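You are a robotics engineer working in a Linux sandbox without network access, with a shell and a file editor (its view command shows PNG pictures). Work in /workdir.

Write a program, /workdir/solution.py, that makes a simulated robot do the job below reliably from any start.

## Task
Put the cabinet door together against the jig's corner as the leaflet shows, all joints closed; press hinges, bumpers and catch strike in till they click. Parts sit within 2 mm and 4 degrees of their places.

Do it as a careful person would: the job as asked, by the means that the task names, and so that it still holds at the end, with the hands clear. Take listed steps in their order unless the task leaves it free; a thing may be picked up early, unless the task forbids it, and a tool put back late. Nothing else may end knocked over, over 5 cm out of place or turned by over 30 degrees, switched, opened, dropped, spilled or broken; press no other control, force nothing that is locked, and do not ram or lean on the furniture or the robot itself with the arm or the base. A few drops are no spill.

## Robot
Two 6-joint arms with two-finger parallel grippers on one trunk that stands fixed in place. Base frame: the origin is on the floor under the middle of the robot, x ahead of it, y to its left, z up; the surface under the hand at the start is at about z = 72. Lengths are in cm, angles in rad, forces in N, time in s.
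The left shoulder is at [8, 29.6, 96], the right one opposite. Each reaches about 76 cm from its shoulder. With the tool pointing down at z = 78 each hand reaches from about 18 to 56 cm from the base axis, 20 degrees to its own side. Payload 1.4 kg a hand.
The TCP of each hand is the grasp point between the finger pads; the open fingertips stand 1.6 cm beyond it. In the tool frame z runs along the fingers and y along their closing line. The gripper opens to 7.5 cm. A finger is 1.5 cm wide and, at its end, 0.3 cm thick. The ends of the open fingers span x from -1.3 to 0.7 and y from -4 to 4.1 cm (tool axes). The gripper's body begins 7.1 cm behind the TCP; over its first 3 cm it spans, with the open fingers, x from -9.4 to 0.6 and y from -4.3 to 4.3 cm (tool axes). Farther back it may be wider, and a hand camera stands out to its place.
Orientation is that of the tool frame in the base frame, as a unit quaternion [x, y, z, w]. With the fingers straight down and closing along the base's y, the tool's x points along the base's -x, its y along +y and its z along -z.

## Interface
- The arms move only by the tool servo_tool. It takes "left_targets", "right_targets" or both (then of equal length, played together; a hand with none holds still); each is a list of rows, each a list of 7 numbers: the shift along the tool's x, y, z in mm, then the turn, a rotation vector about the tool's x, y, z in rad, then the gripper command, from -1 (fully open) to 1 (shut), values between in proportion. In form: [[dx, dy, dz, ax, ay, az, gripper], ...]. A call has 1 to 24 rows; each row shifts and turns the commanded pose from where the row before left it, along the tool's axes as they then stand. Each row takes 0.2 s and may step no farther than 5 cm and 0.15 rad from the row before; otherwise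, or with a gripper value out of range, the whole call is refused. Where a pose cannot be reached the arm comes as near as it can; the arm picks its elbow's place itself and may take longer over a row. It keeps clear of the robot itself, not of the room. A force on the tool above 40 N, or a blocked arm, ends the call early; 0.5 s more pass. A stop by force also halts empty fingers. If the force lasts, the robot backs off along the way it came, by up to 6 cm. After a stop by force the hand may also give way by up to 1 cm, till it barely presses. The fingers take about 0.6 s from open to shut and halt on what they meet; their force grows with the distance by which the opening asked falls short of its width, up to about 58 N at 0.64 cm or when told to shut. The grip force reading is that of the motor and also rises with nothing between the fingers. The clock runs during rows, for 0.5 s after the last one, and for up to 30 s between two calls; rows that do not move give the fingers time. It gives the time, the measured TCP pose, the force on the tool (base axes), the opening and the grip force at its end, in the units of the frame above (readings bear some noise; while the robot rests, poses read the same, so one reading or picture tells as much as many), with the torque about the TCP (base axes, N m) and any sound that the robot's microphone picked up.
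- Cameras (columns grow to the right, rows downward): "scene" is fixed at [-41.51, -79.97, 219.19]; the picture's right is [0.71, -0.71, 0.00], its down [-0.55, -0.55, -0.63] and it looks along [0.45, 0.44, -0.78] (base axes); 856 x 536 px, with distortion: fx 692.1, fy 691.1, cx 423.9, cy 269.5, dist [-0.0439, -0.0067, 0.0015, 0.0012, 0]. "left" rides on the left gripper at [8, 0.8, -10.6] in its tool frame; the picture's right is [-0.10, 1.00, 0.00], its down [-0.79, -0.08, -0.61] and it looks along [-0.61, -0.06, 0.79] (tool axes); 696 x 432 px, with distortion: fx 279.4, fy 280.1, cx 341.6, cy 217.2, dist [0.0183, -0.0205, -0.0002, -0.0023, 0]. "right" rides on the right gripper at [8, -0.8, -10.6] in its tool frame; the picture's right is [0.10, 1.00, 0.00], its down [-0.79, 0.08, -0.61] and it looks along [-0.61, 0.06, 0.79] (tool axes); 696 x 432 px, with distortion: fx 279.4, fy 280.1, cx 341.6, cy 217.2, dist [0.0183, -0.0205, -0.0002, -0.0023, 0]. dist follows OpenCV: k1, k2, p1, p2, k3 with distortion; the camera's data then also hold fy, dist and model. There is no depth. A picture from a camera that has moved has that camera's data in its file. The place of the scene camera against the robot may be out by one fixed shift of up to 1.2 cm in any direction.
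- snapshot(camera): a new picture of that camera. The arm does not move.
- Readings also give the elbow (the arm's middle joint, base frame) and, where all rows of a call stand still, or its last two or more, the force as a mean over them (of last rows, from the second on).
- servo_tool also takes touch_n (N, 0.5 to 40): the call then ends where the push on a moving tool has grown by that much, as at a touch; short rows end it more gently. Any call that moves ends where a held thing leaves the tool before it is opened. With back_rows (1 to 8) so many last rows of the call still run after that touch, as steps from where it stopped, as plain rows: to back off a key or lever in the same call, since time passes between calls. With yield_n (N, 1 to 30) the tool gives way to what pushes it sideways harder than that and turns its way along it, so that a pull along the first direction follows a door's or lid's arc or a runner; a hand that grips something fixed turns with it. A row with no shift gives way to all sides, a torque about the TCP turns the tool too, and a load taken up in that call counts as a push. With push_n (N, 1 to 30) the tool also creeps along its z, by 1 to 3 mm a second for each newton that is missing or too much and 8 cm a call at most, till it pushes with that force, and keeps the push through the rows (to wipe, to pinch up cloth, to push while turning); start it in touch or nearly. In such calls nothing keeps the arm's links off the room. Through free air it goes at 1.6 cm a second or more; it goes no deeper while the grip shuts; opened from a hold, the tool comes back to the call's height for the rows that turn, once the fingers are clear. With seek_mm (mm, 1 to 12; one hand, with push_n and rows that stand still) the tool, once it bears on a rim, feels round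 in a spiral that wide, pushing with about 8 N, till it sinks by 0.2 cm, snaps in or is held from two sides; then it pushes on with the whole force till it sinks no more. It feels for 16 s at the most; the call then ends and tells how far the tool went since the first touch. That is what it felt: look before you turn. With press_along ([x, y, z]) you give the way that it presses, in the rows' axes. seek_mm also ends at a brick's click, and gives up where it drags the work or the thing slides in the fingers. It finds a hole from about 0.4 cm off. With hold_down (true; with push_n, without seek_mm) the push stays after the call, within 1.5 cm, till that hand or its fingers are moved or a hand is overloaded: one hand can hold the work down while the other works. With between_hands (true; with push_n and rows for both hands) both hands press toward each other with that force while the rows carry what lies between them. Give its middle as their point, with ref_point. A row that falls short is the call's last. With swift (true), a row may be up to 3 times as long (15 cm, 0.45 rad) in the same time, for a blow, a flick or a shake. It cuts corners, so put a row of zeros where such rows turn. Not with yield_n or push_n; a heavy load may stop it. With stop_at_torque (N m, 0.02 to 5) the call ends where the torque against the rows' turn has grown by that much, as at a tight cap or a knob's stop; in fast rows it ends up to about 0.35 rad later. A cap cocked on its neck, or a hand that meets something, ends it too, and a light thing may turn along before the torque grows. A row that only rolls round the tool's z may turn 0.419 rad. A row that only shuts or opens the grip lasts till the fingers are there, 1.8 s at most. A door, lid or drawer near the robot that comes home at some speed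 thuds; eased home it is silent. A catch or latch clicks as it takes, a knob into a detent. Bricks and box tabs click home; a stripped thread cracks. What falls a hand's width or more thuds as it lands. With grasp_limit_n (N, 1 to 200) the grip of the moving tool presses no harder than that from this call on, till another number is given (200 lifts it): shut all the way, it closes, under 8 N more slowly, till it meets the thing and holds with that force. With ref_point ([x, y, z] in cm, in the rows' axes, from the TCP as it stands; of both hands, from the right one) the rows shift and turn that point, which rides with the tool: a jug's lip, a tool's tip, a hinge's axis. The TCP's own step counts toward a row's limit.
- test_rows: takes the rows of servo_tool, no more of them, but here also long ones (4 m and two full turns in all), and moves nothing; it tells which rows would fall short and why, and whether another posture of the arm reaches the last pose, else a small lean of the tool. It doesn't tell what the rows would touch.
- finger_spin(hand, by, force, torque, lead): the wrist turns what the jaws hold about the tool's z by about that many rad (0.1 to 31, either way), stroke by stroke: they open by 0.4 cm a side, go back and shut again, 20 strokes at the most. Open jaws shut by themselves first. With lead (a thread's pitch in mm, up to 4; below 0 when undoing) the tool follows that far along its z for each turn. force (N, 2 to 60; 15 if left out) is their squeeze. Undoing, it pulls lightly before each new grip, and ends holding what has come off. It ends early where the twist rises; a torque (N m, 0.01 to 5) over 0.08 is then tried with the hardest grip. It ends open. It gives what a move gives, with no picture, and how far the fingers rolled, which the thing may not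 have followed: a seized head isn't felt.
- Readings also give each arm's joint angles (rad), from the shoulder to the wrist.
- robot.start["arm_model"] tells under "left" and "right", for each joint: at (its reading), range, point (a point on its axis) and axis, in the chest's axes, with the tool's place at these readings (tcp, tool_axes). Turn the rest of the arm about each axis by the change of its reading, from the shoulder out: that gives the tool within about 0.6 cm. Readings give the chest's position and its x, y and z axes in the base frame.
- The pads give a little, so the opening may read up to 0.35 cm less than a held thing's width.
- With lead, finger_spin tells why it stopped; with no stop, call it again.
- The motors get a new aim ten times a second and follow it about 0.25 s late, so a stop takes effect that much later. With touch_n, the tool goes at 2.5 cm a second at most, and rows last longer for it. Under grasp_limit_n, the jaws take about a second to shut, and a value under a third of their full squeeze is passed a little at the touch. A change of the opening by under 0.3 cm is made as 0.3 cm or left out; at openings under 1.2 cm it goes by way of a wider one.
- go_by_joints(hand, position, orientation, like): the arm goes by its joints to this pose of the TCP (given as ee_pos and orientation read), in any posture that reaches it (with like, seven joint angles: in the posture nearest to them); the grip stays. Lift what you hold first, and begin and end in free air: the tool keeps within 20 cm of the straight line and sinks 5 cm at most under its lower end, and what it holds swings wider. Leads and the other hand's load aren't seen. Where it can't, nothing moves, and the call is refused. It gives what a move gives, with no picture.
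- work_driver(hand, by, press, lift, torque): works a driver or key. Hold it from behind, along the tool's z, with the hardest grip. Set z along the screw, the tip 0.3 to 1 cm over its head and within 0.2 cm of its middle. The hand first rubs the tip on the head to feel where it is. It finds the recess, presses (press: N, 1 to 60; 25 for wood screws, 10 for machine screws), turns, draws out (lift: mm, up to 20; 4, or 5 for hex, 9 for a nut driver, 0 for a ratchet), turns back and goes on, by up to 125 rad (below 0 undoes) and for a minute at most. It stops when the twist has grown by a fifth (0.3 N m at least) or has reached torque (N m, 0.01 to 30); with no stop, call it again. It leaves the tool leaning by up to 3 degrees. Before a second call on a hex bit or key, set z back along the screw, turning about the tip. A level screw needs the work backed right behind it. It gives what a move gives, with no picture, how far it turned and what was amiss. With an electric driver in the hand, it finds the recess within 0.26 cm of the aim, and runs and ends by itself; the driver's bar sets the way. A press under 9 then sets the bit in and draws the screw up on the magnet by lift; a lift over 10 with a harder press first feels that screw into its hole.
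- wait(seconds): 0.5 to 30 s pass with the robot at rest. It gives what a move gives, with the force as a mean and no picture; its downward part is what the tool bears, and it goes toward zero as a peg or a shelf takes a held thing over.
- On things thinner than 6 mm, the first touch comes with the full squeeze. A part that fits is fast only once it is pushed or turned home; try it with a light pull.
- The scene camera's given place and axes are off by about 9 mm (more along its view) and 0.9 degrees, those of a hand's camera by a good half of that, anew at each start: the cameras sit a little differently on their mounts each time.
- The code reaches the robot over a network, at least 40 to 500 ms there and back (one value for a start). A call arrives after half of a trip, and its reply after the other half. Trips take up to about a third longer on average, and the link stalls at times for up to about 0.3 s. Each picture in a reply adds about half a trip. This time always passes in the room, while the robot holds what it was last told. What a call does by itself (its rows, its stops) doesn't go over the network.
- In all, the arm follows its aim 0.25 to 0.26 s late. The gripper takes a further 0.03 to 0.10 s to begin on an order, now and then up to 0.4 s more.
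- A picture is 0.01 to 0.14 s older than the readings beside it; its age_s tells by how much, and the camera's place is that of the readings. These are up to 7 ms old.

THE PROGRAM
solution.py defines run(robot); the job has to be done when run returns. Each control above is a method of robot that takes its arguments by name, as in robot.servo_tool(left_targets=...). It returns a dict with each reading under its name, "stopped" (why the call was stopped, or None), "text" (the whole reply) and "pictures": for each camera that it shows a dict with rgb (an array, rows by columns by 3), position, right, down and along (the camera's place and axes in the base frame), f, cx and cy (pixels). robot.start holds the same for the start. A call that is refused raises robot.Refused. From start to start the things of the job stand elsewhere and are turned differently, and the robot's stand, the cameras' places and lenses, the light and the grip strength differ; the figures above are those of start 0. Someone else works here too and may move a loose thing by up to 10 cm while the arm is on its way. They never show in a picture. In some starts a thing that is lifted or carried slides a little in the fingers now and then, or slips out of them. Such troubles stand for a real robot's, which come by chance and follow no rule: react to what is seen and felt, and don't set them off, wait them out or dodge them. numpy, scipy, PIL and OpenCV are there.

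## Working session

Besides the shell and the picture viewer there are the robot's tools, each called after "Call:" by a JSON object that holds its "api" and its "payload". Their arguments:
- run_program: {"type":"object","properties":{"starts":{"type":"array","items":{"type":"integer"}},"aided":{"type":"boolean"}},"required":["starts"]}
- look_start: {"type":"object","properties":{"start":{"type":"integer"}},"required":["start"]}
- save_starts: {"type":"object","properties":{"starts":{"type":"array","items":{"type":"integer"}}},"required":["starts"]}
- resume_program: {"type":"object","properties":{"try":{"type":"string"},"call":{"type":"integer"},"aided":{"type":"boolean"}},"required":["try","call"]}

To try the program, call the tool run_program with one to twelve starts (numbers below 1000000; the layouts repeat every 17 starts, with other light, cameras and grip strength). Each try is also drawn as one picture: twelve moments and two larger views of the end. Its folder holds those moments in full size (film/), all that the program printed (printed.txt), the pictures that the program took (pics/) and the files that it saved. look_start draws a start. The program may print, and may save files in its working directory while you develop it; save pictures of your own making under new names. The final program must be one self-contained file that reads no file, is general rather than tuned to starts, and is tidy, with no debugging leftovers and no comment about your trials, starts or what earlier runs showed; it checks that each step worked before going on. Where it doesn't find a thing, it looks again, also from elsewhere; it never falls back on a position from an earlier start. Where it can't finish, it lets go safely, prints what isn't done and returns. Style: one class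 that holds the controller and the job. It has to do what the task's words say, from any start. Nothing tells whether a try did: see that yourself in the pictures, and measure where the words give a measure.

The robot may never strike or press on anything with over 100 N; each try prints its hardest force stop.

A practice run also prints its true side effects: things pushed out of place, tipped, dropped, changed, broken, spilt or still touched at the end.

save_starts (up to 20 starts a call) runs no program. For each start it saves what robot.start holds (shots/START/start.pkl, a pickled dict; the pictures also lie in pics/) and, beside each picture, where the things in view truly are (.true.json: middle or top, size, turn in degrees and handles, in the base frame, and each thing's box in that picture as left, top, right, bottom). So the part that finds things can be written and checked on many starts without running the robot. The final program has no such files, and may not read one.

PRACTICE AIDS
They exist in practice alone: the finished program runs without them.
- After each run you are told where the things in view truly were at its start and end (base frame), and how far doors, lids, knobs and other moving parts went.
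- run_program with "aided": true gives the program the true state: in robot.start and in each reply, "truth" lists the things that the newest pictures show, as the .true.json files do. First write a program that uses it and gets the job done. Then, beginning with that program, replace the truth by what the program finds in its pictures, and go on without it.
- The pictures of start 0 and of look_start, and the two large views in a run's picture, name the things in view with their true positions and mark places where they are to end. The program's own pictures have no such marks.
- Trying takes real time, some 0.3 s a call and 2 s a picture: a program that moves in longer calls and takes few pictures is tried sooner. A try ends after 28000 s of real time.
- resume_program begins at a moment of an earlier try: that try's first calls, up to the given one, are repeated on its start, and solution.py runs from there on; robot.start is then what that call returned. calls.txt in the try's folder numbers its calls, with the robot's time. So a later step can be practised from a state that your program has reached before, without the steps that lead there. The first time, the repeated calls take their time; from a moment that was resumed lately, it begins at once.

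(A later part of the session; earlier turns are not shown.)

```bash
cd /workdir/dev; sed -n 250,282p src/60_handle.py; echo ......; sed -n 520,884p src/60_handle.py | cut -c1-220 | head -200
```

```text
        for step in thing.tried:
            unlike = length(twist_between(step.grasp, grasps) * np.repeat([0.7, 3], 3))
            failures[int(step.arm is self.right)] += 3 * np.exp(-unlike ** 2)

        def holding(frames, relief, spare, blindness=0):
            tools = frames[:, None] @ grasps
            efforts = np.full((2, *tools.shape[:2]), np.inf)
            for (arm, effort), width in itertools.product(zip(self.arms, efforts), np.unique(widths)):
                level = (widths == width) & (np.abs(tools[..., 2, 1]) < 0.3)
                effort[level] = awkwardness(arm, relief, tools[level], min(width + spare, FULL_OPENING))
            return efforts + blindness * (kind.rims is None) * (1 + tools[..., 2, :3] @ RAY) ** 2

        def taking(skew):
            pivot = pose(apply(thing.pose, [4.4 * Z if kind is HINGE else kind.middle])[0])
            starts = pivot @ turned(Z, skew) @ inv(pivot) @ lie @ turns
            spares = np.array([0.6, 1.1, 1.9, 2.8]) + abs(skew) * length(kind.points).max() ** 0.5 / 42
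            extra = 30 * (starts[:, None] @ grasps)[..., 2, 1] ** 2 + abs(skew) / 8 + costs + failures
            extra = np.where(np.isinf(holding(starts, relief, 0)) | (widths < 1.3) & (skew != 0), np.inf, extra)
            return np.stack([holding(starts, around, spare, blind) + extra for spare in spares], 1), starts, spares, skew

        takes, starts, spares, skew = min(map(taking, skews), key=lambda way: way[0].min())
        first = takes.min((1, 2))
        if np.isinf(first.min()):
            return None
        stops, remaining, holds = goals, penalties, holding(goals, relief, 0.35, 4)
        if kind.rims is None:
            holds += (12 if kind is HINGE else 24) * (1 + (goals[:, None] @ grasps)[..., 2, 2])
        if aside or skew or (first[:, None] + holds + remaining[:, None]).min() > 17:
            stages = self.stages(thing, relief)
            between_holds = holding(stages, relief, 1.1, 1)
            stops, holds = np.concatenate([goals, stages]), np.concatenate([holds, between_holds], 1)
            retakes = between_holds + blind * (kind.rims is None) * (1 + (stages[:, None] @ grasps)[..., 2, :3] @ RAY) ** 2 + costs + 8
            remaining = np.r_[penalties, np.full(len(stages), np.inf)]
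......
                shift_to(stile, pose(np.minimum(offset(), 0) * (X + Y)) @ stile.pose)
                return
            aim -= 0.5 * (offset() @ side - aside) * side
        raise RuntimeError(f"the {thing.kind.name} doesn't go into its hole")

    def bear_down(self, arm, tool):
        """Presses straight down at a pose, harder and harder till there is a click or the fingertips slip off.

        An arm that is long held far off its command counts as blocked, so the hardest push is a short one.
        A held part would slide in the fingers under that, so only bare fingertips give it.
        """
        before = self.clicks
        give = np.abs(bearing(arm, forward(arm.hand, joints_for(arm, tool)), Z) / STIFFNESS).max()
        for force in np.linspace(6, min(0.16 / give, 22 if arm.held else 30), 5):
            free = self.move((arm, tool), force=-force * Z)
            self.note(" press", round(force), twist_between(tool, arm.tool)[:3], self.reply[f"{arm.hand}_ft_force"])
            if self.clicks > before or not free or not arm.held and arm.tool[2, 3] < tool[2, 3] - 0.5:
                return
        if not arm.held:
            self.play((arm, reachable_steps(arm.command, self.commands(arm, np.array([tool, tool]), -48 * Z)[[-1] * 8])))
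            self.note(" jab", twist_between(tool, arm.tool)[:3], self.reply[f"{arm.hand}_ft_force"])

    def fingertips_on(self, thing, spots, attitudes=ATTITUDES, opening=0):
        """The hand that can best bear down on each of these spots of a thing, and its pose with the fingertips at the origin."""
        tips = apply(attitudes, finger_points(0, FINGER[:1], np.linspace(0, 1, 5)).reshape(-1, 3))
        weights = np.exp(-12 * (tips[..., 2:] - tips[..., 2:].min(1, keepdims=True)))
        pads = (tips * weights).sum(1) / weights.sum(1) * (X + Y) + np.outer(lowest(attitudes), Z)
        bases, relief = pose(-pads) @ attitudes, self.relief(thing)
        tools = pose(spots)[:, None] @ bases
        levers = length(apply(bases, [WRIST + LINKS[4]])[:, 0, :2])
        costs = [(awkwardness(arm, relief, tools, opening) + 9 * (room(arm, relief - 9, pose([-1, 0, -5]) @ tools, 0) < 0.3)).max(0)
                 + levers + 10 * attitudes[:, 2, 1] ** 2 + 3 * arm.parked + np.abs(joints_for(arm, tools[0]) - arm.joints).max(1)
                 for arm in self.arms]
        side, best = np.unravel_index(np.argmin(costs), np.shape(costs))
        self.note(" fingertips", side, attitudes[best][:3, 2].round(2), np.min(costs).round(1))
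        if np.isinf(np.min(costs)):
            raise RuntimeError(f"no hand can bear down on the {thing.kind.name}")
        return self.arms[side], bases[best]

    def press(self, thing, stile, shifts):
        """Presses a piece of hardware with the fingertips, at these shifts from its middle, till it clicks.

        They bear on its head, or on a hinge's plate either side of its arm.
        """
        if thing.kind is HINGE:
            top, attitudes, opening = [-0.6, 0, 0.4], aimed(0, 0, 0, *grid([0, 180], np.arange(-45, 61, 5)).T), 3.6
        else:
            top, attitudes, opening = (thing.kind.points[:, 2].max() + 0.2) * Z, ATTITUDES, 0
        before, spot = self.clicks, apply(thing.pose, [top])
        arm, base = self.fingertips_on(thing, spot, attitudes, opening)
        self.set_fingers(3.6, arm)
        height = min(top_of(thing) - spot[0, 2] + 4, 8)

        def approach():
            self.travel(arm, self.hover(arm, pose(spot[0]) @ base, height))
            self.move((arm, self.hover(arm, pose(spot[0]) @ base, 3)), pace=1)

        approach()
        view = self.snapshot(arm)
        seen = self.refit(stile, [view], loose(0.6, 0.4, 0, 2), 0.8)
        error = np.eye(4) if seen is None else seen @ inv(stile.pose)
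        view.pose = pose(-0.1 * Z) @ inv(error) @ view.pose
        frame = self.refit(thing, [view], loose(0.15, 0.08, 0, 0))
        if frame is None:
            thing.home = self.refit(thing, self.look(spot[0], 20, 2), loose(0.4, 0.2, 0, 0), least=0.42) is not None
            if not thing.home:
                raise RuntimeError(f"the {thing.kind.name} isn't in its hole")
            frame = thing.pose
            approach()
        self.set_fingers(opening, arm)
        for tool in error @ pose(spot + shifts + 0.7 * (frame - thing.pose)[:3, 3] * (X + Y)) @ base:
            for _ in range(2):
                self.descend(arm, pose(-0.2 * Z) @ tool, 0.8)
                if length((arm.tool - tool)[:2] @ np.r_[FINGERTIP, 1]) < 0.15:
                    break
            self.bear_down(arm, pose(-0.3 * Z) @ tool)
            self.relax(arm)
            if self.clicks > before:
                break
        self.lift(arm, height)

    def drag(self, thing, shift):
        """Draws a thing over the bench with the shut fingertips: pressed on a board's middle, or hooked over a piece of hardware."""
        kind, way = thing.kind, unit(shift)
        handles = apply(thing.pose, [0 * Z, 4.5 * Z] if kind is HINGE else [kind.middle + 0.8 * X * (kind is CATCH_STILE)])
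        spot = handles[np.argmax(handles @ way)]
        top = under(grown(self.heights([thing])), spot)[4]
        if kind.rims is None:
            stroke = spot - 0.8 * way + np.outer([0, 0.5, 1], shift)
            stroke[:, 2], push = under(self.relief(thing), stroke)[:, 4].max() + 0.7, 2
        else:
            stroke = spot + np.outer([0, 1], shift)
            stroke[:, 2], push = top, 6
        arm, base = self.fingertips_on(thing, stroke, np.concatenate([ATTITUDES, FLAT_ATTITUDES]))
        tool, before = pose([*stroke[0, :2], top]) @ base, apply(thing.pose, [kind.middle])[0]
        self.set_fingers(0, arm)
        self.travel(arm, self.hover(arm, tool, 3))
        if self.confirm(thing, [self.snapshot(arm)]):
            tool = pose((apply(thing.pose, [kind.middle])[0] - before) * (X + Y)) @ tool
        self.note(" touched", self.touch(arm, tool), top, arm.joints)
        start = arm.tool
        self.move((arm, pose(-0.4 * Z) @ start), force=-push * Z)
        for pull in np.array([0.35, 0.6, 0.85]) * push:
            self.move((arm, pose(shift - 0.4 * Z) @ start), pace=0.5, force=pull * way - push * Z)
            self.note(" dragged", shift, twist_between(start, arm.tool))
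            if (arm.tool - start)[:3, 3] @ way > length(shift) - 0.3:
                break
        self.move((arm, pose(-0.2 * Z) @ arm.tool), force=-0.7 * push * Z)
        self.relax(arm)
        shift_to(thing, pose((arm.tool - start)[:3, 3] * (X + Y)) @ thing.pose)
        self.lift(arm, 5)

    # ------------------------------------------------------------ pushing

    def behind(self, thing, way, travel):
        """Brings the shut fingertips down behind a board; returns the hand and the pose at which they would meet it."""
        kind, relief, around = thing.kind, self.relief(thing), self.relief()
        along, side = np.round(way @ thing.pose[:3, :3]), np.cross(Z, way)
        piece = min(kind.pieces, key=lambda piece: (piece @ along).min())
        face = apply(thing.pose, [along * (piece @ along).min()])[0]
        floor = max(under(around, face - 0.7 * way)[0], 0) + 0.3
        tips = apply(ATTITUDES, gripper_points(0)[0][:176]) + np.outer(floor - lowest(ATTITUDES), Z)[:, None]
        ahead = np.where(tips[..., 2] < apply(thing.pose, piece)[:, 2].max() + 0.1, tips @ way, -9)
        lead, touching = ahead.max(1), ahead > ahead.max(1, keepdims=True) - 0.05
        middle = (tips @ side * touching).sum(1) / touching.sum(1)
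        width = np.where(touching, tips @ side - middle[:, None], 0).max(1)
        overhang = lead - ahead.max(1, where=tips[..., 2] < floor + 0.4, initial=-9)
        asides = np.array([[0.3], [0.8]])
        tools = pose(face * (X + Y) - np.outer(lead, way) - np.outer(middle, side) + np.outer(floor - lowest(ATTITUDES), Z)
                     - asides[..., None] * (X + Y - np.abs(way))) @ ATTITUDES
        starts, ends = pose(-0.7 * way) @ tools, pose((travel - 0.8) * way) @ tools
        costs = np.array([awkwardness(arm, around, starts, 0) + awkwardness(arm, relief, ends, 0, 1) + 2 * arm.parked
                          + np.abs(joints_for(arm, starts) - arm.joints).max(-1) / 2 for arm in self.arms])
        costs += 4 * (1 + ATTITUDES[:, 2, 2]) + 20 * overhang - width + asides
        hand, *best = np.unravel_index(costs.argmin(), costs.shape)
        if np.isinf(costs.min()):
            raise RuntimeError(f"no hand can push the {kind.name}")
        arm, tool = self.arms[hand], tools[tuple(best)]
        self.note(" push", kind.name, way, arm.hand, "cost", costs.min().round(1), "tool", tool[:3, 2], tool[:3, 0], "aside", best[0], "travel %.2f" % travel)
        self.set_fingers(0, arm)
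        self.travel(arm, self.hover(arm, pose(-0.7 * way) @ tool, 3))
        self.descend(arm, pose(-0.7 * way) @ tool, 0.6)
        return arm, tool

    def push(self, thing, way, force):
        """Pushes a board along x or y to its goal: till it stands against this force, or with no force by sight."""
        start, travel = thing.pose, (thing.goal - thing.pose)[:3, 3] @ way
        if not force and travel < -0.2:
            return
        arm, tool = self.behind(thing, way, travel)
        end = pose(travel * way) @ tool

        def short():
            return (end - arm.tool)[:3] @ np.r_[FINGERTIP, 1] @ way

        if force:
            self.move((arm, end), pace=0.5, force=way)
            self.move((arm, end), force=force * way)
            self.note(" pushed", twist_between(end, arm.tool))
        else:
            aim = pose(-0.45 * way) @ end
            self.move((arm, aim), pace=0.4)
            thing.pose = pose(max(travel - short(), 0) * way) @ start
            view, tip = self.snapshot(arm), apply(arm.tool, [FINGERTIP])[0]
            end = pose((0.05 + (tip - apply(self.correction(view, tip), [tip])[0]) @ way) * way) @ end
            while 0.04 < short() and (aim - end)[:3, 3] @ way < 1.5:
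                aim = pose(np.clip(0.7 * short(), 0.06, 0.4) * way) @ aim
                self.move((arm, aim), pace=0.4)
                self.note("  short %.2f" % short(), twist_between(aim, arm.tool)[:3])
        shift_to(thing, pose(max(travel - max(short(), 0), 0) * way + way[0] * (thing.goal - start)[2, 3] * Z) @ start)
        met = short() > -0.6
        self.move((arm, pose(-0.5 * way) @ arm.tool), pace=1)
        self.lift(arm, 4)
        self.gauge(thing, arm if met else None)

    # ------------------------------------------------------------ the steps of the job

    def let_go(self):
        """Frees the hands and lifts them; a held thing is laid down where it was taken from."""
        for arm in self.arms:
            if arm.held and arm.opening > 0.5 and not arm.held.home:
                self.relax(arm)
                self.lift(arm, 4)
                self.put(arm, arm.origin)
            elif arm.held:
                self.release(arm)
            elif arm.tool[2, 3] < 8:
                self.relax(arm)
                self.lift(arm, 4)

    def attempt(self, step, thing, *details):
        """Does a step with a thing. If it fails, the hands let go, the thing is looked for, and the step begins anew."""
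        for count in range(6):
            try:
                if count:
                    self.let_go()
                    if thing.home:
                        return
                    self.find_again(thing)
                return step(thing, *details)
```

```bash
cd /workdir/dev; sed -n 720,884p src/60_handle.py | cut -c1-220
```

```text
            except self.troubles as error:
                self.note("FAILED", repr(error))
                if self.step and self.step.thing is thing:
                    thing.tried.append(self.step)
                if count == 5:
                    raise

    def choose(self, kind, goals):
        """Of the loose things of a kind, the one that lies on top and is the easiest to take to a goal."""
        def effort(thing):
            step = self.plan(thing, goals, np.zeros(len(goals)))
            return (step.cost if step else 99) - 30 * top_of(thing) * (kind is PLANK)

        things = [thing for thing in self.all(kind) if not thing.home]
        return min(things, key=effort) if len(things) > 1 else things[0]

    def put_aside(self, thing):
        """Takes a piece of hardware off the jig."""
        _, stile, seat = next(row for row in SEATS if row[0] is thing.kind)
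        goal = next(row[1] for row in DOOR if row[0] is stile) @ pose([seat])
        step = self.fetch(thing, goal, np.zeros(1), aside=True)
        self.put(step.arm, step.release)

    def seated(self, thing):
        """Whether a board is in its place; if it doesn't seem so, it is measured again from above."""
        def within():
            self.note("SEATED", thing.kind.name, twist_between(thing.goal, thing.pose) * np.repeat([1, 57], 3))
            play = 0.5 if thing.kind is PLANK else 0.3
            return (np.abs(twist_between(thing.goal, thing.pose)) < [play, play, 0.3, 0.1, 0.1, 0.04]).all()

        if not within():
            self.gauge(thing)
        return within()

    def fit_board(self, thing, offsets, pushes):
        """Lays a board into the jig and pushes it home."""
        goal = thing.goal
        off = min(length(twist_between(goal, frame) * np.repeat([1, 15], 3)) for frame in thing.pose @ thing.kind.turns)
        if off > length(offsets[0]) + 0.5 or tilted(thing.pose) or (thing.pose - goal)[2, 3] > offsets[0][2] + 0.45:
            step = self.fetch(thing, pose(offsets) @ goal, np.arange(len(offsets)))
            self.put(step.arm, step.release)
            self.gauge(thing, step.arm)
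        thing.pose = min(thing.pose @ thing.kind.turns, key=lambda frame: length(rotvec(frame @ inv(goal))))
        for _ in range(2):
            for way, force in pushes:
                self.push(thing, way, force)
            if self.seated(thing):
                thing.pose, thing.home = goal, True
                return
        raise RuntimeError(f"the {thing.kind.name} doesn't go home")

    def mount(self, thing, stile, seat):
        """Puts a piece of hardware into its hole, unless it is there, and presses it till it clicks."""
        before = self.clicks
        try:
            if not thing.home:
                step = self.fetch(thing, pose([[0, 0, 0 if thing.kind is HINGE else 0.4]]) @ stile.pose @ pose(seat), np.zeros(1))
                self.insert(step, stile, seat)
                thing.home = True
                if thing.kind is HINGE and self.clicks == before:
                    self.bear_down(step.arm, pose(-0.2 * Z) @ step.arm.tool)
                self.release(step.arm)
            thing.pose = stile.pose @ pose(seat)
            for shifts in PRESSES:
                if self.clicks == before:
                    self.press(thing, stile, shifts)
        finally:
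            if self.clicks > before:
                thing.home = thing.clicked = True

    def clear_jig(self):
        for thing in self.things[2:]:
            if thing.kind in HARDWARE and near_jig(apply(thing.pose, thing.kind.points), 0):
                self.attempt(self.put_aside, thing)

    def build(self):
        for kind, goal, offsets, pushes in DOOR[sum(thing.home for thing in self.things):]:
            thing = self.choose(kind, pose(offsets) @ goal)
            thing.goal = goal
            self.attempt(self.fit_board, thing, offsets, pushes)
            if len(self.anchors) < 3:
                self.anchors.append(thing)
            self.checkpoint(f"b{sum(thing.home for thing in self.things)}")

    def fit_hardware(self):
        """Mounts all hardware. While a click is lacking, or one piece was heard to pop out, they are pressed again."""
        fittings = []
        for kind, stile, seat in SEATS[sum(len(thing.riders) for thing in self.things):]:
            stile = self.all(stile)[0]
            thing = self.choose(kind, stile.pose @ pose([seat]))
            fittings.append((thing, stile, np.array(seat)))
            self.attempt(self.mount, *fittings[-1])
            thing.pose = stile.pose @ pose(seat)
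            stile.riders.append(thing)
            self.checkpoint(f"h{sum(len(thing.riders) for thing in self.things)}")
        for fitting in sorted(fittings, key=lambda fitting: fitting[0].clicked):
            if self.clicks - self.pops < len(SEATS):
                self.attempt(self.mount, *fitting)

    def checkpoint(self, name):
        pass

    def close_up(self):
        """Pushes the frame together again, as fitting the hardware may have drawn it apart, and measures it."""
        hinge_stile, catch_stile = self.all(HINGE_STILE) + self.all(CATCH_STILE)
        for _ in range(3):
            try:
                self.gauge(catch_stile)
                if not self.seated(catch_stile):
                    self.gauge(hinge_stile)
                for stile, way in ((hinge_stile, Y), (catch_stile, Y), (catch_stile, X)):
                    self.push(stile, way, 5)
                rail = min(self.all(RAIL), key=lambda rail: rail.pose[1, 3])
                self.gauge(rail)
                if rail.pose[1, 3] < rail.goal[1, 3] - 0.15:
                    self.push(rail, Y, 0)
                if all(map(self.seated, (hinge_stile, rail, catch_stile))):
                    return
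            except self.troubles as error:
                self.note("FAILED", repr(error))
                self.let_go()
        raise RuntimeError("the frame's joints don't stay closed")

    def park(self, arm):
        side = HANDS[arm.hand]
        self.go(arm, base_of(arm) @ aimed(26, 50 * side, 92, 35 * side))
        arm.parked = True

    def leave(self):
        """Frees the hands after a failure. What cannot be laid back is lowered onto whatever is under it."""
        with contextlib.suppress(*self.troubles):
            self.let_go()
        for arm in self.arms:
            with contextlib.suppress(*self.troubles):
                if arm.held:
                    points = apply(arm.held.pose, outline(arm.held.kind))
                    self.touch(arm, pose((under(self.relief(), points)[:, 0] - points[:, 2]).max() * Z) @ arm.tool)
                    self.release(arm)

    def run(self):
        try:
            self.calibrate_cameras()
            self.calibrate_arms()
            self.survey()
            self.checkpoint("cal")
            self.clear_jig()
            self.checkpoint("clear")
            self.build()
            self.fit_hardware()
            self.close_up()
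            if self.clicks - self.pops < len(SEATS):
                raise RuntimeError("not all of the hardware was heard to click in")
            print("The door is together, and its hardware has clicked in.")
        except self.troubles as error:
            missing = [kind.name for kind in (*BOARDS, *HARDWARE)]
            for thing in self.things:
                if thing.clicked if thing.kind.rims is None else thing.home:
                    missing.remove(thing.kind.name)
            print(f"Not done: {error}. Still to be fitted: {', '.join(missing) or 'nothing'}.")
            self.checkpoint("x")
            self.leave()
        self.checkpoint("end")
        for arm in self.arms:
            with contextlib.suppress(*self.troubles):
                self.park(arm)
```

```bash
cd /workdir/dev; cat src/00_head.py src/15_parts.py src/10_robot.py
```

```text
"""Puts the plank door together in its jig and presses its hardware in.

Lengths are in cm. A pose is a 4 x 4 matrix in the base frame; most functions also take stacks of them.
The arms' readings are a few degrees off, so the job begins by calibrating both arms and their cameras
from pictures. Every part is then found in pictures, carried, pushed home and measured again.
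"""
import contextlib
import itertools
from types import SimpleNamespace

import cv2
import numpy as np
from scipy import linalg, ndimage, optimize, sparse
from scipy.sparse.csgraph import connected_components
from scipy.spatial import ConvexHull
from scipy.spatial.transform import Rotation

X, Y, Z = np.eye(3)


# ---------------------------------------------------------------- poses

def pose(shift=(0, 0, 0), turn=(0, 0, 0)):
    """The pose with this position and rotation vector."""
    shift, turn = np.broadcast_arrays(np.asarray(shift, float), np.asarray(turn, float))
    frame = np.zeros(shift.shape[:-1] + (4, 4))
    frame[..., :3, :3] = Rotation.from_rotvec(np.array(turn).reshape(-1, 3)).as_matrix().reshape(shift.shape + (3,))
    frame[..., :3, 3] = shift
    frame[..., 3, 3] = 1
    return frame


def turned(axis, degrees):
    return pose(turn=np.multiply.outer(np.radians(degrees), axis))


def inv(frame):
    back = np.zeros_like(frame)
    back[..., :3, :3] = np.swapaxes(frame[..., :3, :3], -1, -2)
    back[..., :3, 3:] = -back[..., :3, :3] @ frame[..., :3, 3:]
    back[..., 3, 3] = 1
    return back


def apply(frame, points):
    return np.asarray(points) @ np.swapaxes(frame[..., :3, :3], -1, -2) + frame[..., None, :3, 3]


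def rotvec(frame):
    return Rotation.from_matrix(frame[..., :3, :3].reshape(-1, 3, 3)).as_rotvec().reshape(frame.shape[:-2] + (3,))


def nudged(frame, twist):
    """The pose shifted and turned about its own origin, both in base axes."""
    moved = pose(turn=twist[..., 3:]) @ frame
    moved[..., :3, 3] = frame[..., :3, 3] + twist[..., :3]
    return moved


def twist_between(start, end):
    return np.concatenate([end[..., :3, 3] - start[..., :3, 3], rotvec(end @ inv(start))], -1)


def carried(start, end):
    """The matrix that turns a twist about one point into the same twist about another."""
    return np.block([[np.eye(3), np.cross(end - start, np.eye(3))], [np.zeros((3, 3)), np.eye(3)]])


def length(vectors):
    return np.linalg.norm(vectors, axis=-1)


def unit(vectors):
    return vectors / np.maximum(length(vectors), 1e-9)[..., None]


def grid(*axes):
    """All combinations of the given coordinates, one to a row."""
    return np.stack(np.meshgrid(*axes, indexing="ij"), -1).reshape(-1, len(axes)).astype(float)


# ---------------------------------------------------------------- the parts
# The jig's frame is the world: its origin is the inner corner on the plate, x runs to the far fence, y to the left one.

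BENCH = -0.6
TABLE, WOOD, WHITE, PLATE, METAL, RUBBER = range(6)


def box(x, y, z, bevel=0.0):
    cuts = (1 - np.eye(3)) * bevel if bevel else np.zeros((1, 3))
    return np.concatenate([grid(*([low + cut, high - cut] for (low, high), cut in zip((x, y, z), row))) for row in cuts])


def lathe(profile, x=0.0, y=0.0, sides=16):
    """Points round an upright axis; the profile lists radii and heights."""
    angles = np.arange(sides) * 2 * np.pi / sides
    return np.array([[x + r * np.cos(angle), y - r * np.sin(angle), z] for r, z in profile for angle in angles])


def rim(corners, closed=True, spacing=0.45, trim=0.25):
    """Points and directions along a polygon's sides. Seen from above, the light face lies to their left."""
    corners, rows = np.asarray(corners, float), []
    for start, end in zip(corners[:None if closed else -1], np.roll(corners, -1, 0)):
        span = length(end - start)
        places = np.linspace(trim, span - trim, int(span / spacing) + 1) if span > 3 * trim else [span / 2]
        rows += [[start + (end - start) * place / span, (end - start) / span] for place in places]
    return np.array(rows)


def top_rim(piece):
    (x0, y0, _), (x1, y1, z) = piece.min(0), piece.max(0)
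    return rim([[x0, y0, z], [x1, y0, z], [x1, y1, z], [x0, y1, z]])


def shape(name, colour, pieces, rests=(0,), rims=None, turns=(0,), lengthwise=0 * X, marks=(), **more):
    """A kind of thing: convex pieces, the tilts about its y at which it rests, and the turns that leave it the same."""
    points = np.concatenate(pieces)
    rests = np.array([pose(-apply(tilt, points)[:, 2].min() * Z) @ tilt for tilt in turned(Y, rests)])
    faces = [np.unique(ConvexHull(piece).equations.round(5), axis=0) for piece in pieces]
    return SimpleNamespace(name=name, colour=colour, pieces=pieces, faces=faces, points=points, rests=rests, rims=rims,
                           middle=(points.min(0) + points.max(0)) / 2, turns=turned(Z, turns), lengthwise=lengthwise,
                           marks=np.array(marks), **more)


def board(name, colour, size, holes=(), tongue=None):
    """A flat part with holes (x, y, radius) in its top.

    Its marks tell which way round it lies: they are spots in its holes, or where its groove cuts into its tongue.
    """
    half = np.array(size) / 2
    pieces = [box(*np.column_stack([-half, half]))]
    rims = [top_rim(pieces[0])] + [rim(lathe([(r, half[2])], x, y, 24 if r > 1 else 8)) for x, y, r in holes]
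    marks = [[x + np.sign(x) * (r - 0.4), y, half[2]] for x, y, r in holes]
    if tongue is not None:
        pieces.append(tongue)
        marks += [[end * (half[0] + 0.38), 0.35 - half[1], tongue[:, 2].max()] for end in (-1, 1)]
    return shape(name, colour, pieces, rims=np.concatenate(rims), turns=(0,) if marks else (0, 180), half=half,
                 marks=marks, lengthwise=np.eye(3)[half.argmax()])


HINGE_STILE = board("hinge stile", WOOD, (5.5, 28, 1.9),
                    holes=[hole for y in (-8, 8) for hole in ((0.5, y, 1.75), (-0.45, y - 2.35, 0.4), (-0.45, y + 2.35, 0.4))])
CATCH_STILE = board("catch stile", WOOD, (5.5, 28, 1.9), holes=[(-1, y, 0.41) for y in (-11.5, 0, 11.5)])
RAIL = board("rail", WOOD, (12, 5, 1.9), tongue=box((-6.7, 6.7), (-1.75, 2.5), (-0.3, 0.3)))
PLANK = board("plank", WHITE, (4.4, 19.4, 0.6))
BLOCK = board("block", WOOD, (2.5, 13, 1.5))
HINGE = shape("hinge", METAL, rests=(0, -105), pieces=[
    lathe([(1.53, -1.2), (1.73, -0.95), (1.73, 0)]), lathe([(1.88, 0), (1.88, 0.1)]), box((-1.9, 0.3), (-3.1, 3.1), (0, 0.1)),
    *(lathe([(0.28, -1), (0.39, -0.8), (0.39, 0)], -0.95, y, 8) for y in (-2.35, 2.35)),
    box((0.27, 0.95), (-0.64, 0.64), (0, 2)), box((-0.1, 1.3), (-0.85, 0.85), (1.5, 6.6), 0.12)])
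BUMPER = shape("bumper", RUBBER, rests=(-90, 180, 0), turns=np.arange(-90, 90, 15), pieces=[
    lathe([(0.7, 0), (0.7, 0.85), (0.5, 1.1)]), lathe([(0.3, -0.9), (0.4, -0.75), (0.4, 0)])])
STRIKE = shape("catch strike", METAL, rests=(0, -90, 180), turns=np.arange(-90, 90, 15), pieces=[
    lathe([(0.9, 0), (0.9, 0.93), (0.84, 1)]), lathe([(0.32, -0.8), (0.4, -0.68), (0.4, 0)])])
STRIPS = [box((-16.72, -6.3), (y - 0.6, y + 0.6), (0, 0.62)) for y in (-9, -19)]
FENCES = [box((0, 1.5), (-30.5, 1.5), (0, 1.2)), box((-26.5, 0), (0, 1.5), (0, 1.2))]
RACK = [box((x - 0.5, x + 0.5), (-53.7, -33.5), (BENCH, 0.3)) for x in (-10.2, -22.2)] + [box((-22, -10), (-34.5, -33.5), (BENCH, 0.3))]
JIG = shape("jig", PLATE, [box((-26.5, 1.5), (-30.5, 1.5), (BENCH, 0)), *STRIPS, *FENCES, *RACK], rims=np.concatenate(
    [*map(top_rim, STRIPS), rim([[-0.5, -30.5, 0], [-26.5, -30.5, 0], [-26.5, -0.5, 0]], False),
     rim([[0.07, -0.5, 0], [0.07, -29.5, 0]], False)]))
LEAN = np.array([0.47, 0, 0.883])
LEAFLET = shape("leaflet", WHITE, [np.concatenate([grid(np.linspace(-21.3, 21.3, 9), np.linspace(0, 30, 7), [-0.3]) @ [Y, LEAN, X],
                                                   grid([5, 10, 15, 19], [-21.3, 21.3], [0, 0.3])])],
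                rims=rim([21 * Y + 14 * LEAN, 21 * Y, -21 * Y, -21 * Y + 14 * LEAN], False))
BOARDS = HINGE_STILE, CATCH_STILE, RAIL, RAIL, PLANK, PLANK, PLANK
HARDWARE = HINGE, HINGE, BUMPER, BUMPER, STRIKE
LOOK_ALIKE = {WOOD: [WOOD], WHITE: [WHITE], METAL: [WHITE, METAL, RUBBER], RUBBER: [METAL, RUBBER]}


# The boards in the leaflet's order: each one's place, where it may be let go from there, and the pushes that take it home.
# The grooves are deeper than the planks need, so a push of no force is stopped by sight; each plank moves the last one on.
DOOR = [(HINGE_STILE, pose([-2.75, -14, 0.95]), grid([-4.75, -6.75, -8.75], [-1.4], [0.62]), [(Y, 5), (X, 5), (Y, 5)]),
        (RAIL, pose([-11.5, -2.5, 0.95]), [[-1.8, -1, 0]], [(Y, 5), (X, 5)]),
        (PLANK, pose([-7.25, -14, 0.92]), [[-1.75, -2.6, 0]], [(Y, 3), (X, 0)]),
        (PLANK, pose([-11.58, -14, 0.92]), [[-1.45, -2.6, 0]], [(Y, 3), (X, 0)]),
        (PLANK, pose([-15.9, -14, 0.92]), [[-0.3, -2.9, 0]], [(X, 0), (Y, 3), (X, 0)]),
        (RAIL, pose([-11.5, -25.6, 0.95], np.pi * Z), [[-1.7, -1.6, 0]], [(X, 4), (Y, 0), (X, 5)]),
        (CATCH_STILE, pose([-20.25, -14, 0.95]), [[-1.55, -1.3, 0]], [(Y, 5), (X, 5)])]
# The hardware in the leaflet's order: the stile that takes it, and the mouth of its hole there.
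SEATS = [(HINGE, HINGE_STILE, [0.5, 8, 0.95]), (HINGE, HINGE_STILE, [0.5, -8, 0.95]), (STRIKE, CATCH_STILE, [-1, 0, 0.95]),
         (BUMPER, CATCH_STILE, [-1, 11.5, 0.95]), (BUMPER, CATCH_STILE, [-1, -11.5, 0.95])]
# Where the fingertips bear on it, from its middle, in two rounds: a push that is off the peg's line jams it.
PRESSES = np.array([[0 * X, 0.25 * X, -0.25 * X], [0 * Y, 0.25 * Y, -0.25 * Y]])


def thing_at(kind, frame):
    return SimpleNamespace(kind=kind, pose=frame, riders=[], tried=[], goal=None, home=False, clicked=False)


def top_of(thing):
    return apply(thing.pose, thing.kind.points)[:, 2].max()


def near_goal(thing):
    return thing.goal is not None and length((thing.goal - thing.pose)[:2, 3]) < 3


def near_jig(points, margin):
    """Whether any of these points is over the jig's plate or within a margin of it."""
    plate = JIG.pieces[0][:, :2]
    return (np.abs(points[..., :2] - plate.mean(0)) < np.ptp(plate, axis=0) / 2 + margin).all(-1).any(-1)


def shift_to(thing, frame):
    """Gives a thing a new pose; the hardware that sits in it goes along."""
    for rider in thing.riders:
        rider.pose = frame @ inv(thing.pose) @ rider.pose
    thing.pose = frame
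# ---------------------------------------------------------------- the robot (the right arm mirrors the left)

HANDS = {"left": 1, "right": -1}
LINKS = np.array([[6, 30, 96], [2, 0, 0], [0, 0, 26.4], [24.5, 0, 6], [0, 0, -7.4], [0, 0, 0]])
AXES = np.array([-Z, Y, Y, Y, X, Z])
ZEROS = np.array([0, 0, 1, 1, 1, 0]) * np.pi / 2
# The elbow is kept short of full stretch, where the joints' friction reads as a force that stops the arm.
LIMITS = np.array([[-2.583, -1.536, 0.66, -1.536, 0.035, -2.059], [3.019, 2.059, 3.054, 1.536, 3.107, 2.059]])
WRIST = np.array([-4.4, 0, -16.63])
LINK_WEIGHTS = 9.8 * np.array([1.5, 1.0, 0.45, 0.4, 0.7])
DOWN = turned(Y, 180)
FULL_OPENING = 7.5
FRICTION = np.array([3, 6, 5.5, 5, 4.5, 4]) / 1000  # how far each joint trails its command
STIFFNESS = np.array([75, 75, 75, 11, 11, 10]) * 100  # N cm for each rad that a joint is off its command
FINGERTIP = np.array([-0.15, 0, 1.5])

# A finger's sections: z, the x of its sloping edge, and its thickness. Its straight edge lies at FINGER_FRONT.
FINGER_FRONT = 0.57
FINGER = np.array([[1.6, -0.9, 0.27], [0.9, -1.2, 0.38], [-0.4, -2.3, 0.57], [-1.6, -3.4, 0.86], [-2.4, -4.2, 1.15],
                   [-6.0, -8.4, 2.5], [-7.1, -9.4, 2.6]])
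# Straight edges of the fingers' outline as the left camera sees it: the finger's side and two points.
FINGER_EDGES = np.array([
    [-1, 0.609, -2.380, -5.216, 0.603, -0.888, -1.665], [-1, 0.575, -0.625, -0.594, 0.578, -0.273, 1.335],
    [-1, -1.188, 0.000, 0.785, -3.973, -0.163, -2.320], [-1, 0.421, -2.475, -6.256, -1.277, -2.474, -6.257],
    [1, 0.568, 0.874, -1.566, 0.570, 2.175, -4.661], [1, 0.547, 0.292, 1.336, 0.554, 0.602, -0.407],
    [1, -1.033, -0.007, 0.949, -3.364, 0.107, -1.641], [1, 0.387, 2.465, -5.747, 0.389, 2.466, -6.721],
    [1, 0.153, 2.531, -6.939, -0.582, 2.537, -6.935], [1, 0.628, -1.481, -6.440, 0.611, -2.730, -6.430]])

# Each joint truly stands off its reading by a constant, by its give under load and by its backlash.
JOINT_ERRORS = np.array([[0] * 6, [0, 5e-4, 7e-4, 8e-3, 11e-3, 9e-3], [24e-4, 5e-4, 5e-4, 10e-4, 15e-4, 5e-4]])
JOINT_ERROR_SPREAD = np.array([[1e-4, 0.007, 0.007, 0.035, 0.035, 0.035], [1e-4] * 3 + [1e-3] * 3, [4e-4] * 6])
MOUNT_SPREAD = np.repeat([0.8, 0.012], 3)
VIEW_SPREAD = np.repeat([0.03, 0.0008], 3)


def mirrored(hand, frame):
    flip = np.array([1, HANDS[hand], 1, 1])
    return frame * flip * flip[:, None]


def aimed(x, y, z, yaw=0, pitch=0, lean=0):
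    """A tool pose: fingers down, then leant to the left, pitched outward and turned about the vertical."""
    return pose([x, y, z]) @ turned(Z, yaw) @ turned(Y, -pitch) @ turned(X, lean) @ DOWN


def drawn_mount(hand):
    """The camera's pose in the tool frame by the robot's data."""
    side = HANDS[hand]
    right, along = np.array([-0.0975 * side, 0.9952, 0]), np.array([-0.6083, -0.0596 * side, 0.7915])
    axes = np.column_stack([right, np.cross(along, right), along])
    return pose([8, 0.8 * side, -10.6], Rotation.from_matrix(axes).as_rotvec())


def forward(hand, joints):
    """The frames of the six joints and of the tool."""
    frame, frames = np.eye(4), []
    for i in range(6):
        frame = frame @ pose(LINKS[i], np.multiply.outer(joints[..., i] - ZEROS[i], AXES[i]))
        frames.append(frame)
    frames.append(frame @ DOWN @ pose(-WRIST))
    return mirrored(hand, np.stack(frames, -3))


def inverse(hand, tool):
    """The joint angles for a tool pose, elbow up. Out of reach, the elbow's angle falls outside its limits."""
    link = mirrored(hand, tool) @ pose(WRIST) @ DOWN
    x, y, z = np.moveaxis(link[..., :3, 3] - LINKS[0], -1, 0)
    swing = -np.arctan2(y, x)
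    wrist = pose(turn=np.multiply.outer(swing, Z)) @ link
    pitch = np.arctan2(wrist[..., 0, 2], wrist[..., 2, 2])
    out = np.hypot(x, y) - LINKS[1, 0] - LINKS[4, 2] * np.sin(pitch)
    up = z - LINKS[4, 2] * np.cos(pitch)
    upper, fore = length(LINKS[2]), length(LINKS[3])
    bend = np.arccos(np.clip((out ** 2 + up ** 2 - upper ** 2 - fore ** 2) / (2 * upper * fore), -1, 1))
    lift = np.arctan2(out, up) - np.arctan2(fore * np.sin(bend), upper + fore * np.cos(bend))
    elbow = bend + np.arctan2(LINKS[3, 2], LINKS[3, 0])
    side = np.pi / 2 - np.arcsin(np.clip(wrist[..., 1, 2], -1, 1))
    roll = np.arctan2(wrist[..., 1, 0], wrist[..., 1, 1])
    return np.stack([swing, lift, elbow, pitch + np.pi - lift - elbow, side, roll], -1)


def slack(joints):
    """How far the joint nearest to a limit is from it."""
    return np.minimum(joints - LIMITS[0], LIMITS[1] - joints).min(-1)


def jacobian(hand, frames, point):
    """For each joint, the twist that it gives to a point riding with the tool."""
    axes = HANDS[hand] * np.einsum("...jik,jk->...ji", frames[..., :6, :3, :3], AXES * [1, HANDS[hand], 1])
    return np.concatenate([np.cross(axes, point[..., None, :] - frames[..., :6, :3, 3]), axes], -1)


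def bearing(arm, frames, force):
    """The joints' torques, in N cm, with which the arm's working point exerts a force."""
    levers = jacobian(arm.hand, frames, apply(frames[..., -1, :, :], [arm.point])[..., 0, :])[..., :3]
    return np.einsum("...ij,...j->...i", levers, force @ base_of(arm)[:3, :3])


def error_terms(arm, joints, force):
    """What JOINT_ERRORS are multiplied by. The arm's drift is the way that each joint last moved."""
    frames = forward(arm.hand, joints)
    origins = frames[..., :3, 3]
    centres = [(origins[..., i, :] + origins[..., i + 1, :]) / 2 for i in range(1, 5)]
    centres.append(apply(frames[..., 6, :, :], [[WRIST[0], 0, -10]])[..., 0, :])
    torque = -(bearing(arm, frames, force) + sum(weight * jacobian(arm.hand, frames, centre)[..., 2] * (np.arange(6) <= i + 1)
                                                 for i, (weight, centre) in enumerate(zip(LINK_WEIGHTS, centres)))) / 100
    return np.stack([np.ones_like(torque), torque, np.clip(torque / 0.05 - arm.drift, -1, 1)], -2)


def finger_points(opening, sections=FINGER, across=(0, 1)):
    """Points on the outer and inner faces of both fingers, in the tool frame."""
    points = np.array([[FINGER_FRONT + (back - FINGER_FRONT) * part, opening / 2 + layer * thickness * (1 - part / 2), z]
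                       for z, back, thickness in sections for part in across for layer in (0, 1)])
    return np.stack([points, points * [1, -1, 1]])


def base_of(arm):
    return pose(arm.state[24:27], arm.state[27:30])


def joints_for(arm, tools):
    """The joint angles that the arm reads with its tool truly at these poses, but for its give."""
    return inverse(arm.hand, inv(base_of(arm)) @ tools) - arm.state[:6]


def tool_for(arm, joints):
    return base_of(arm) @ forward(arm.hand, joints + arm.state[:6])[..., -1, :, :]


def off_body(points):
    """How far points in the robot's frame are from its platform, the arms' feet and the mast."""
    x, y, z = np.moveaxis(points, -1, 0)
    above = np.minimum(z - 85, np.minimum(np.hypot(x - 6, np.abs(y) - 30) - 7, np.hypot(x, y) - 9))
    return np.maximum(np.maximum(x - 16.8, np.abs(y) - 44.5), above)


def eased(count):
    parts = np.linspace(0, 1, count + 1)
    return 0.4 * parts + 0.6 * parts ** 2 * (3 - 2 * parts)


def between(arm, start, end, parts):
    """Poses between two, as the joints turn evenly; where the tool turns little, it keeps to the straight line."""
    parts = parts[:, None]
    path = tool_for(arm, joints_for(arm, start) * (1 - parts) + joints_for(arm, end) * parts)
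    if length(twist_between(start, end)[3:]) < 0.3:
        path[:, :3, 3] = start[:3, 3] * (1 - parts) + end[:3, 3] * parts
    return path


def reachable_steps(start, path):
    """The path with its first poses drawn toward the start, so that no step is longer than a row may be."""
    path = path.copy()
    for i, goal in enumerate(path):
        step = twist_between(start, goal)
        start = path[i] = nudged(start, step / max(1, length(step[:3]) / 4.9, length(step[3:]) / 0.148))
    return path
```

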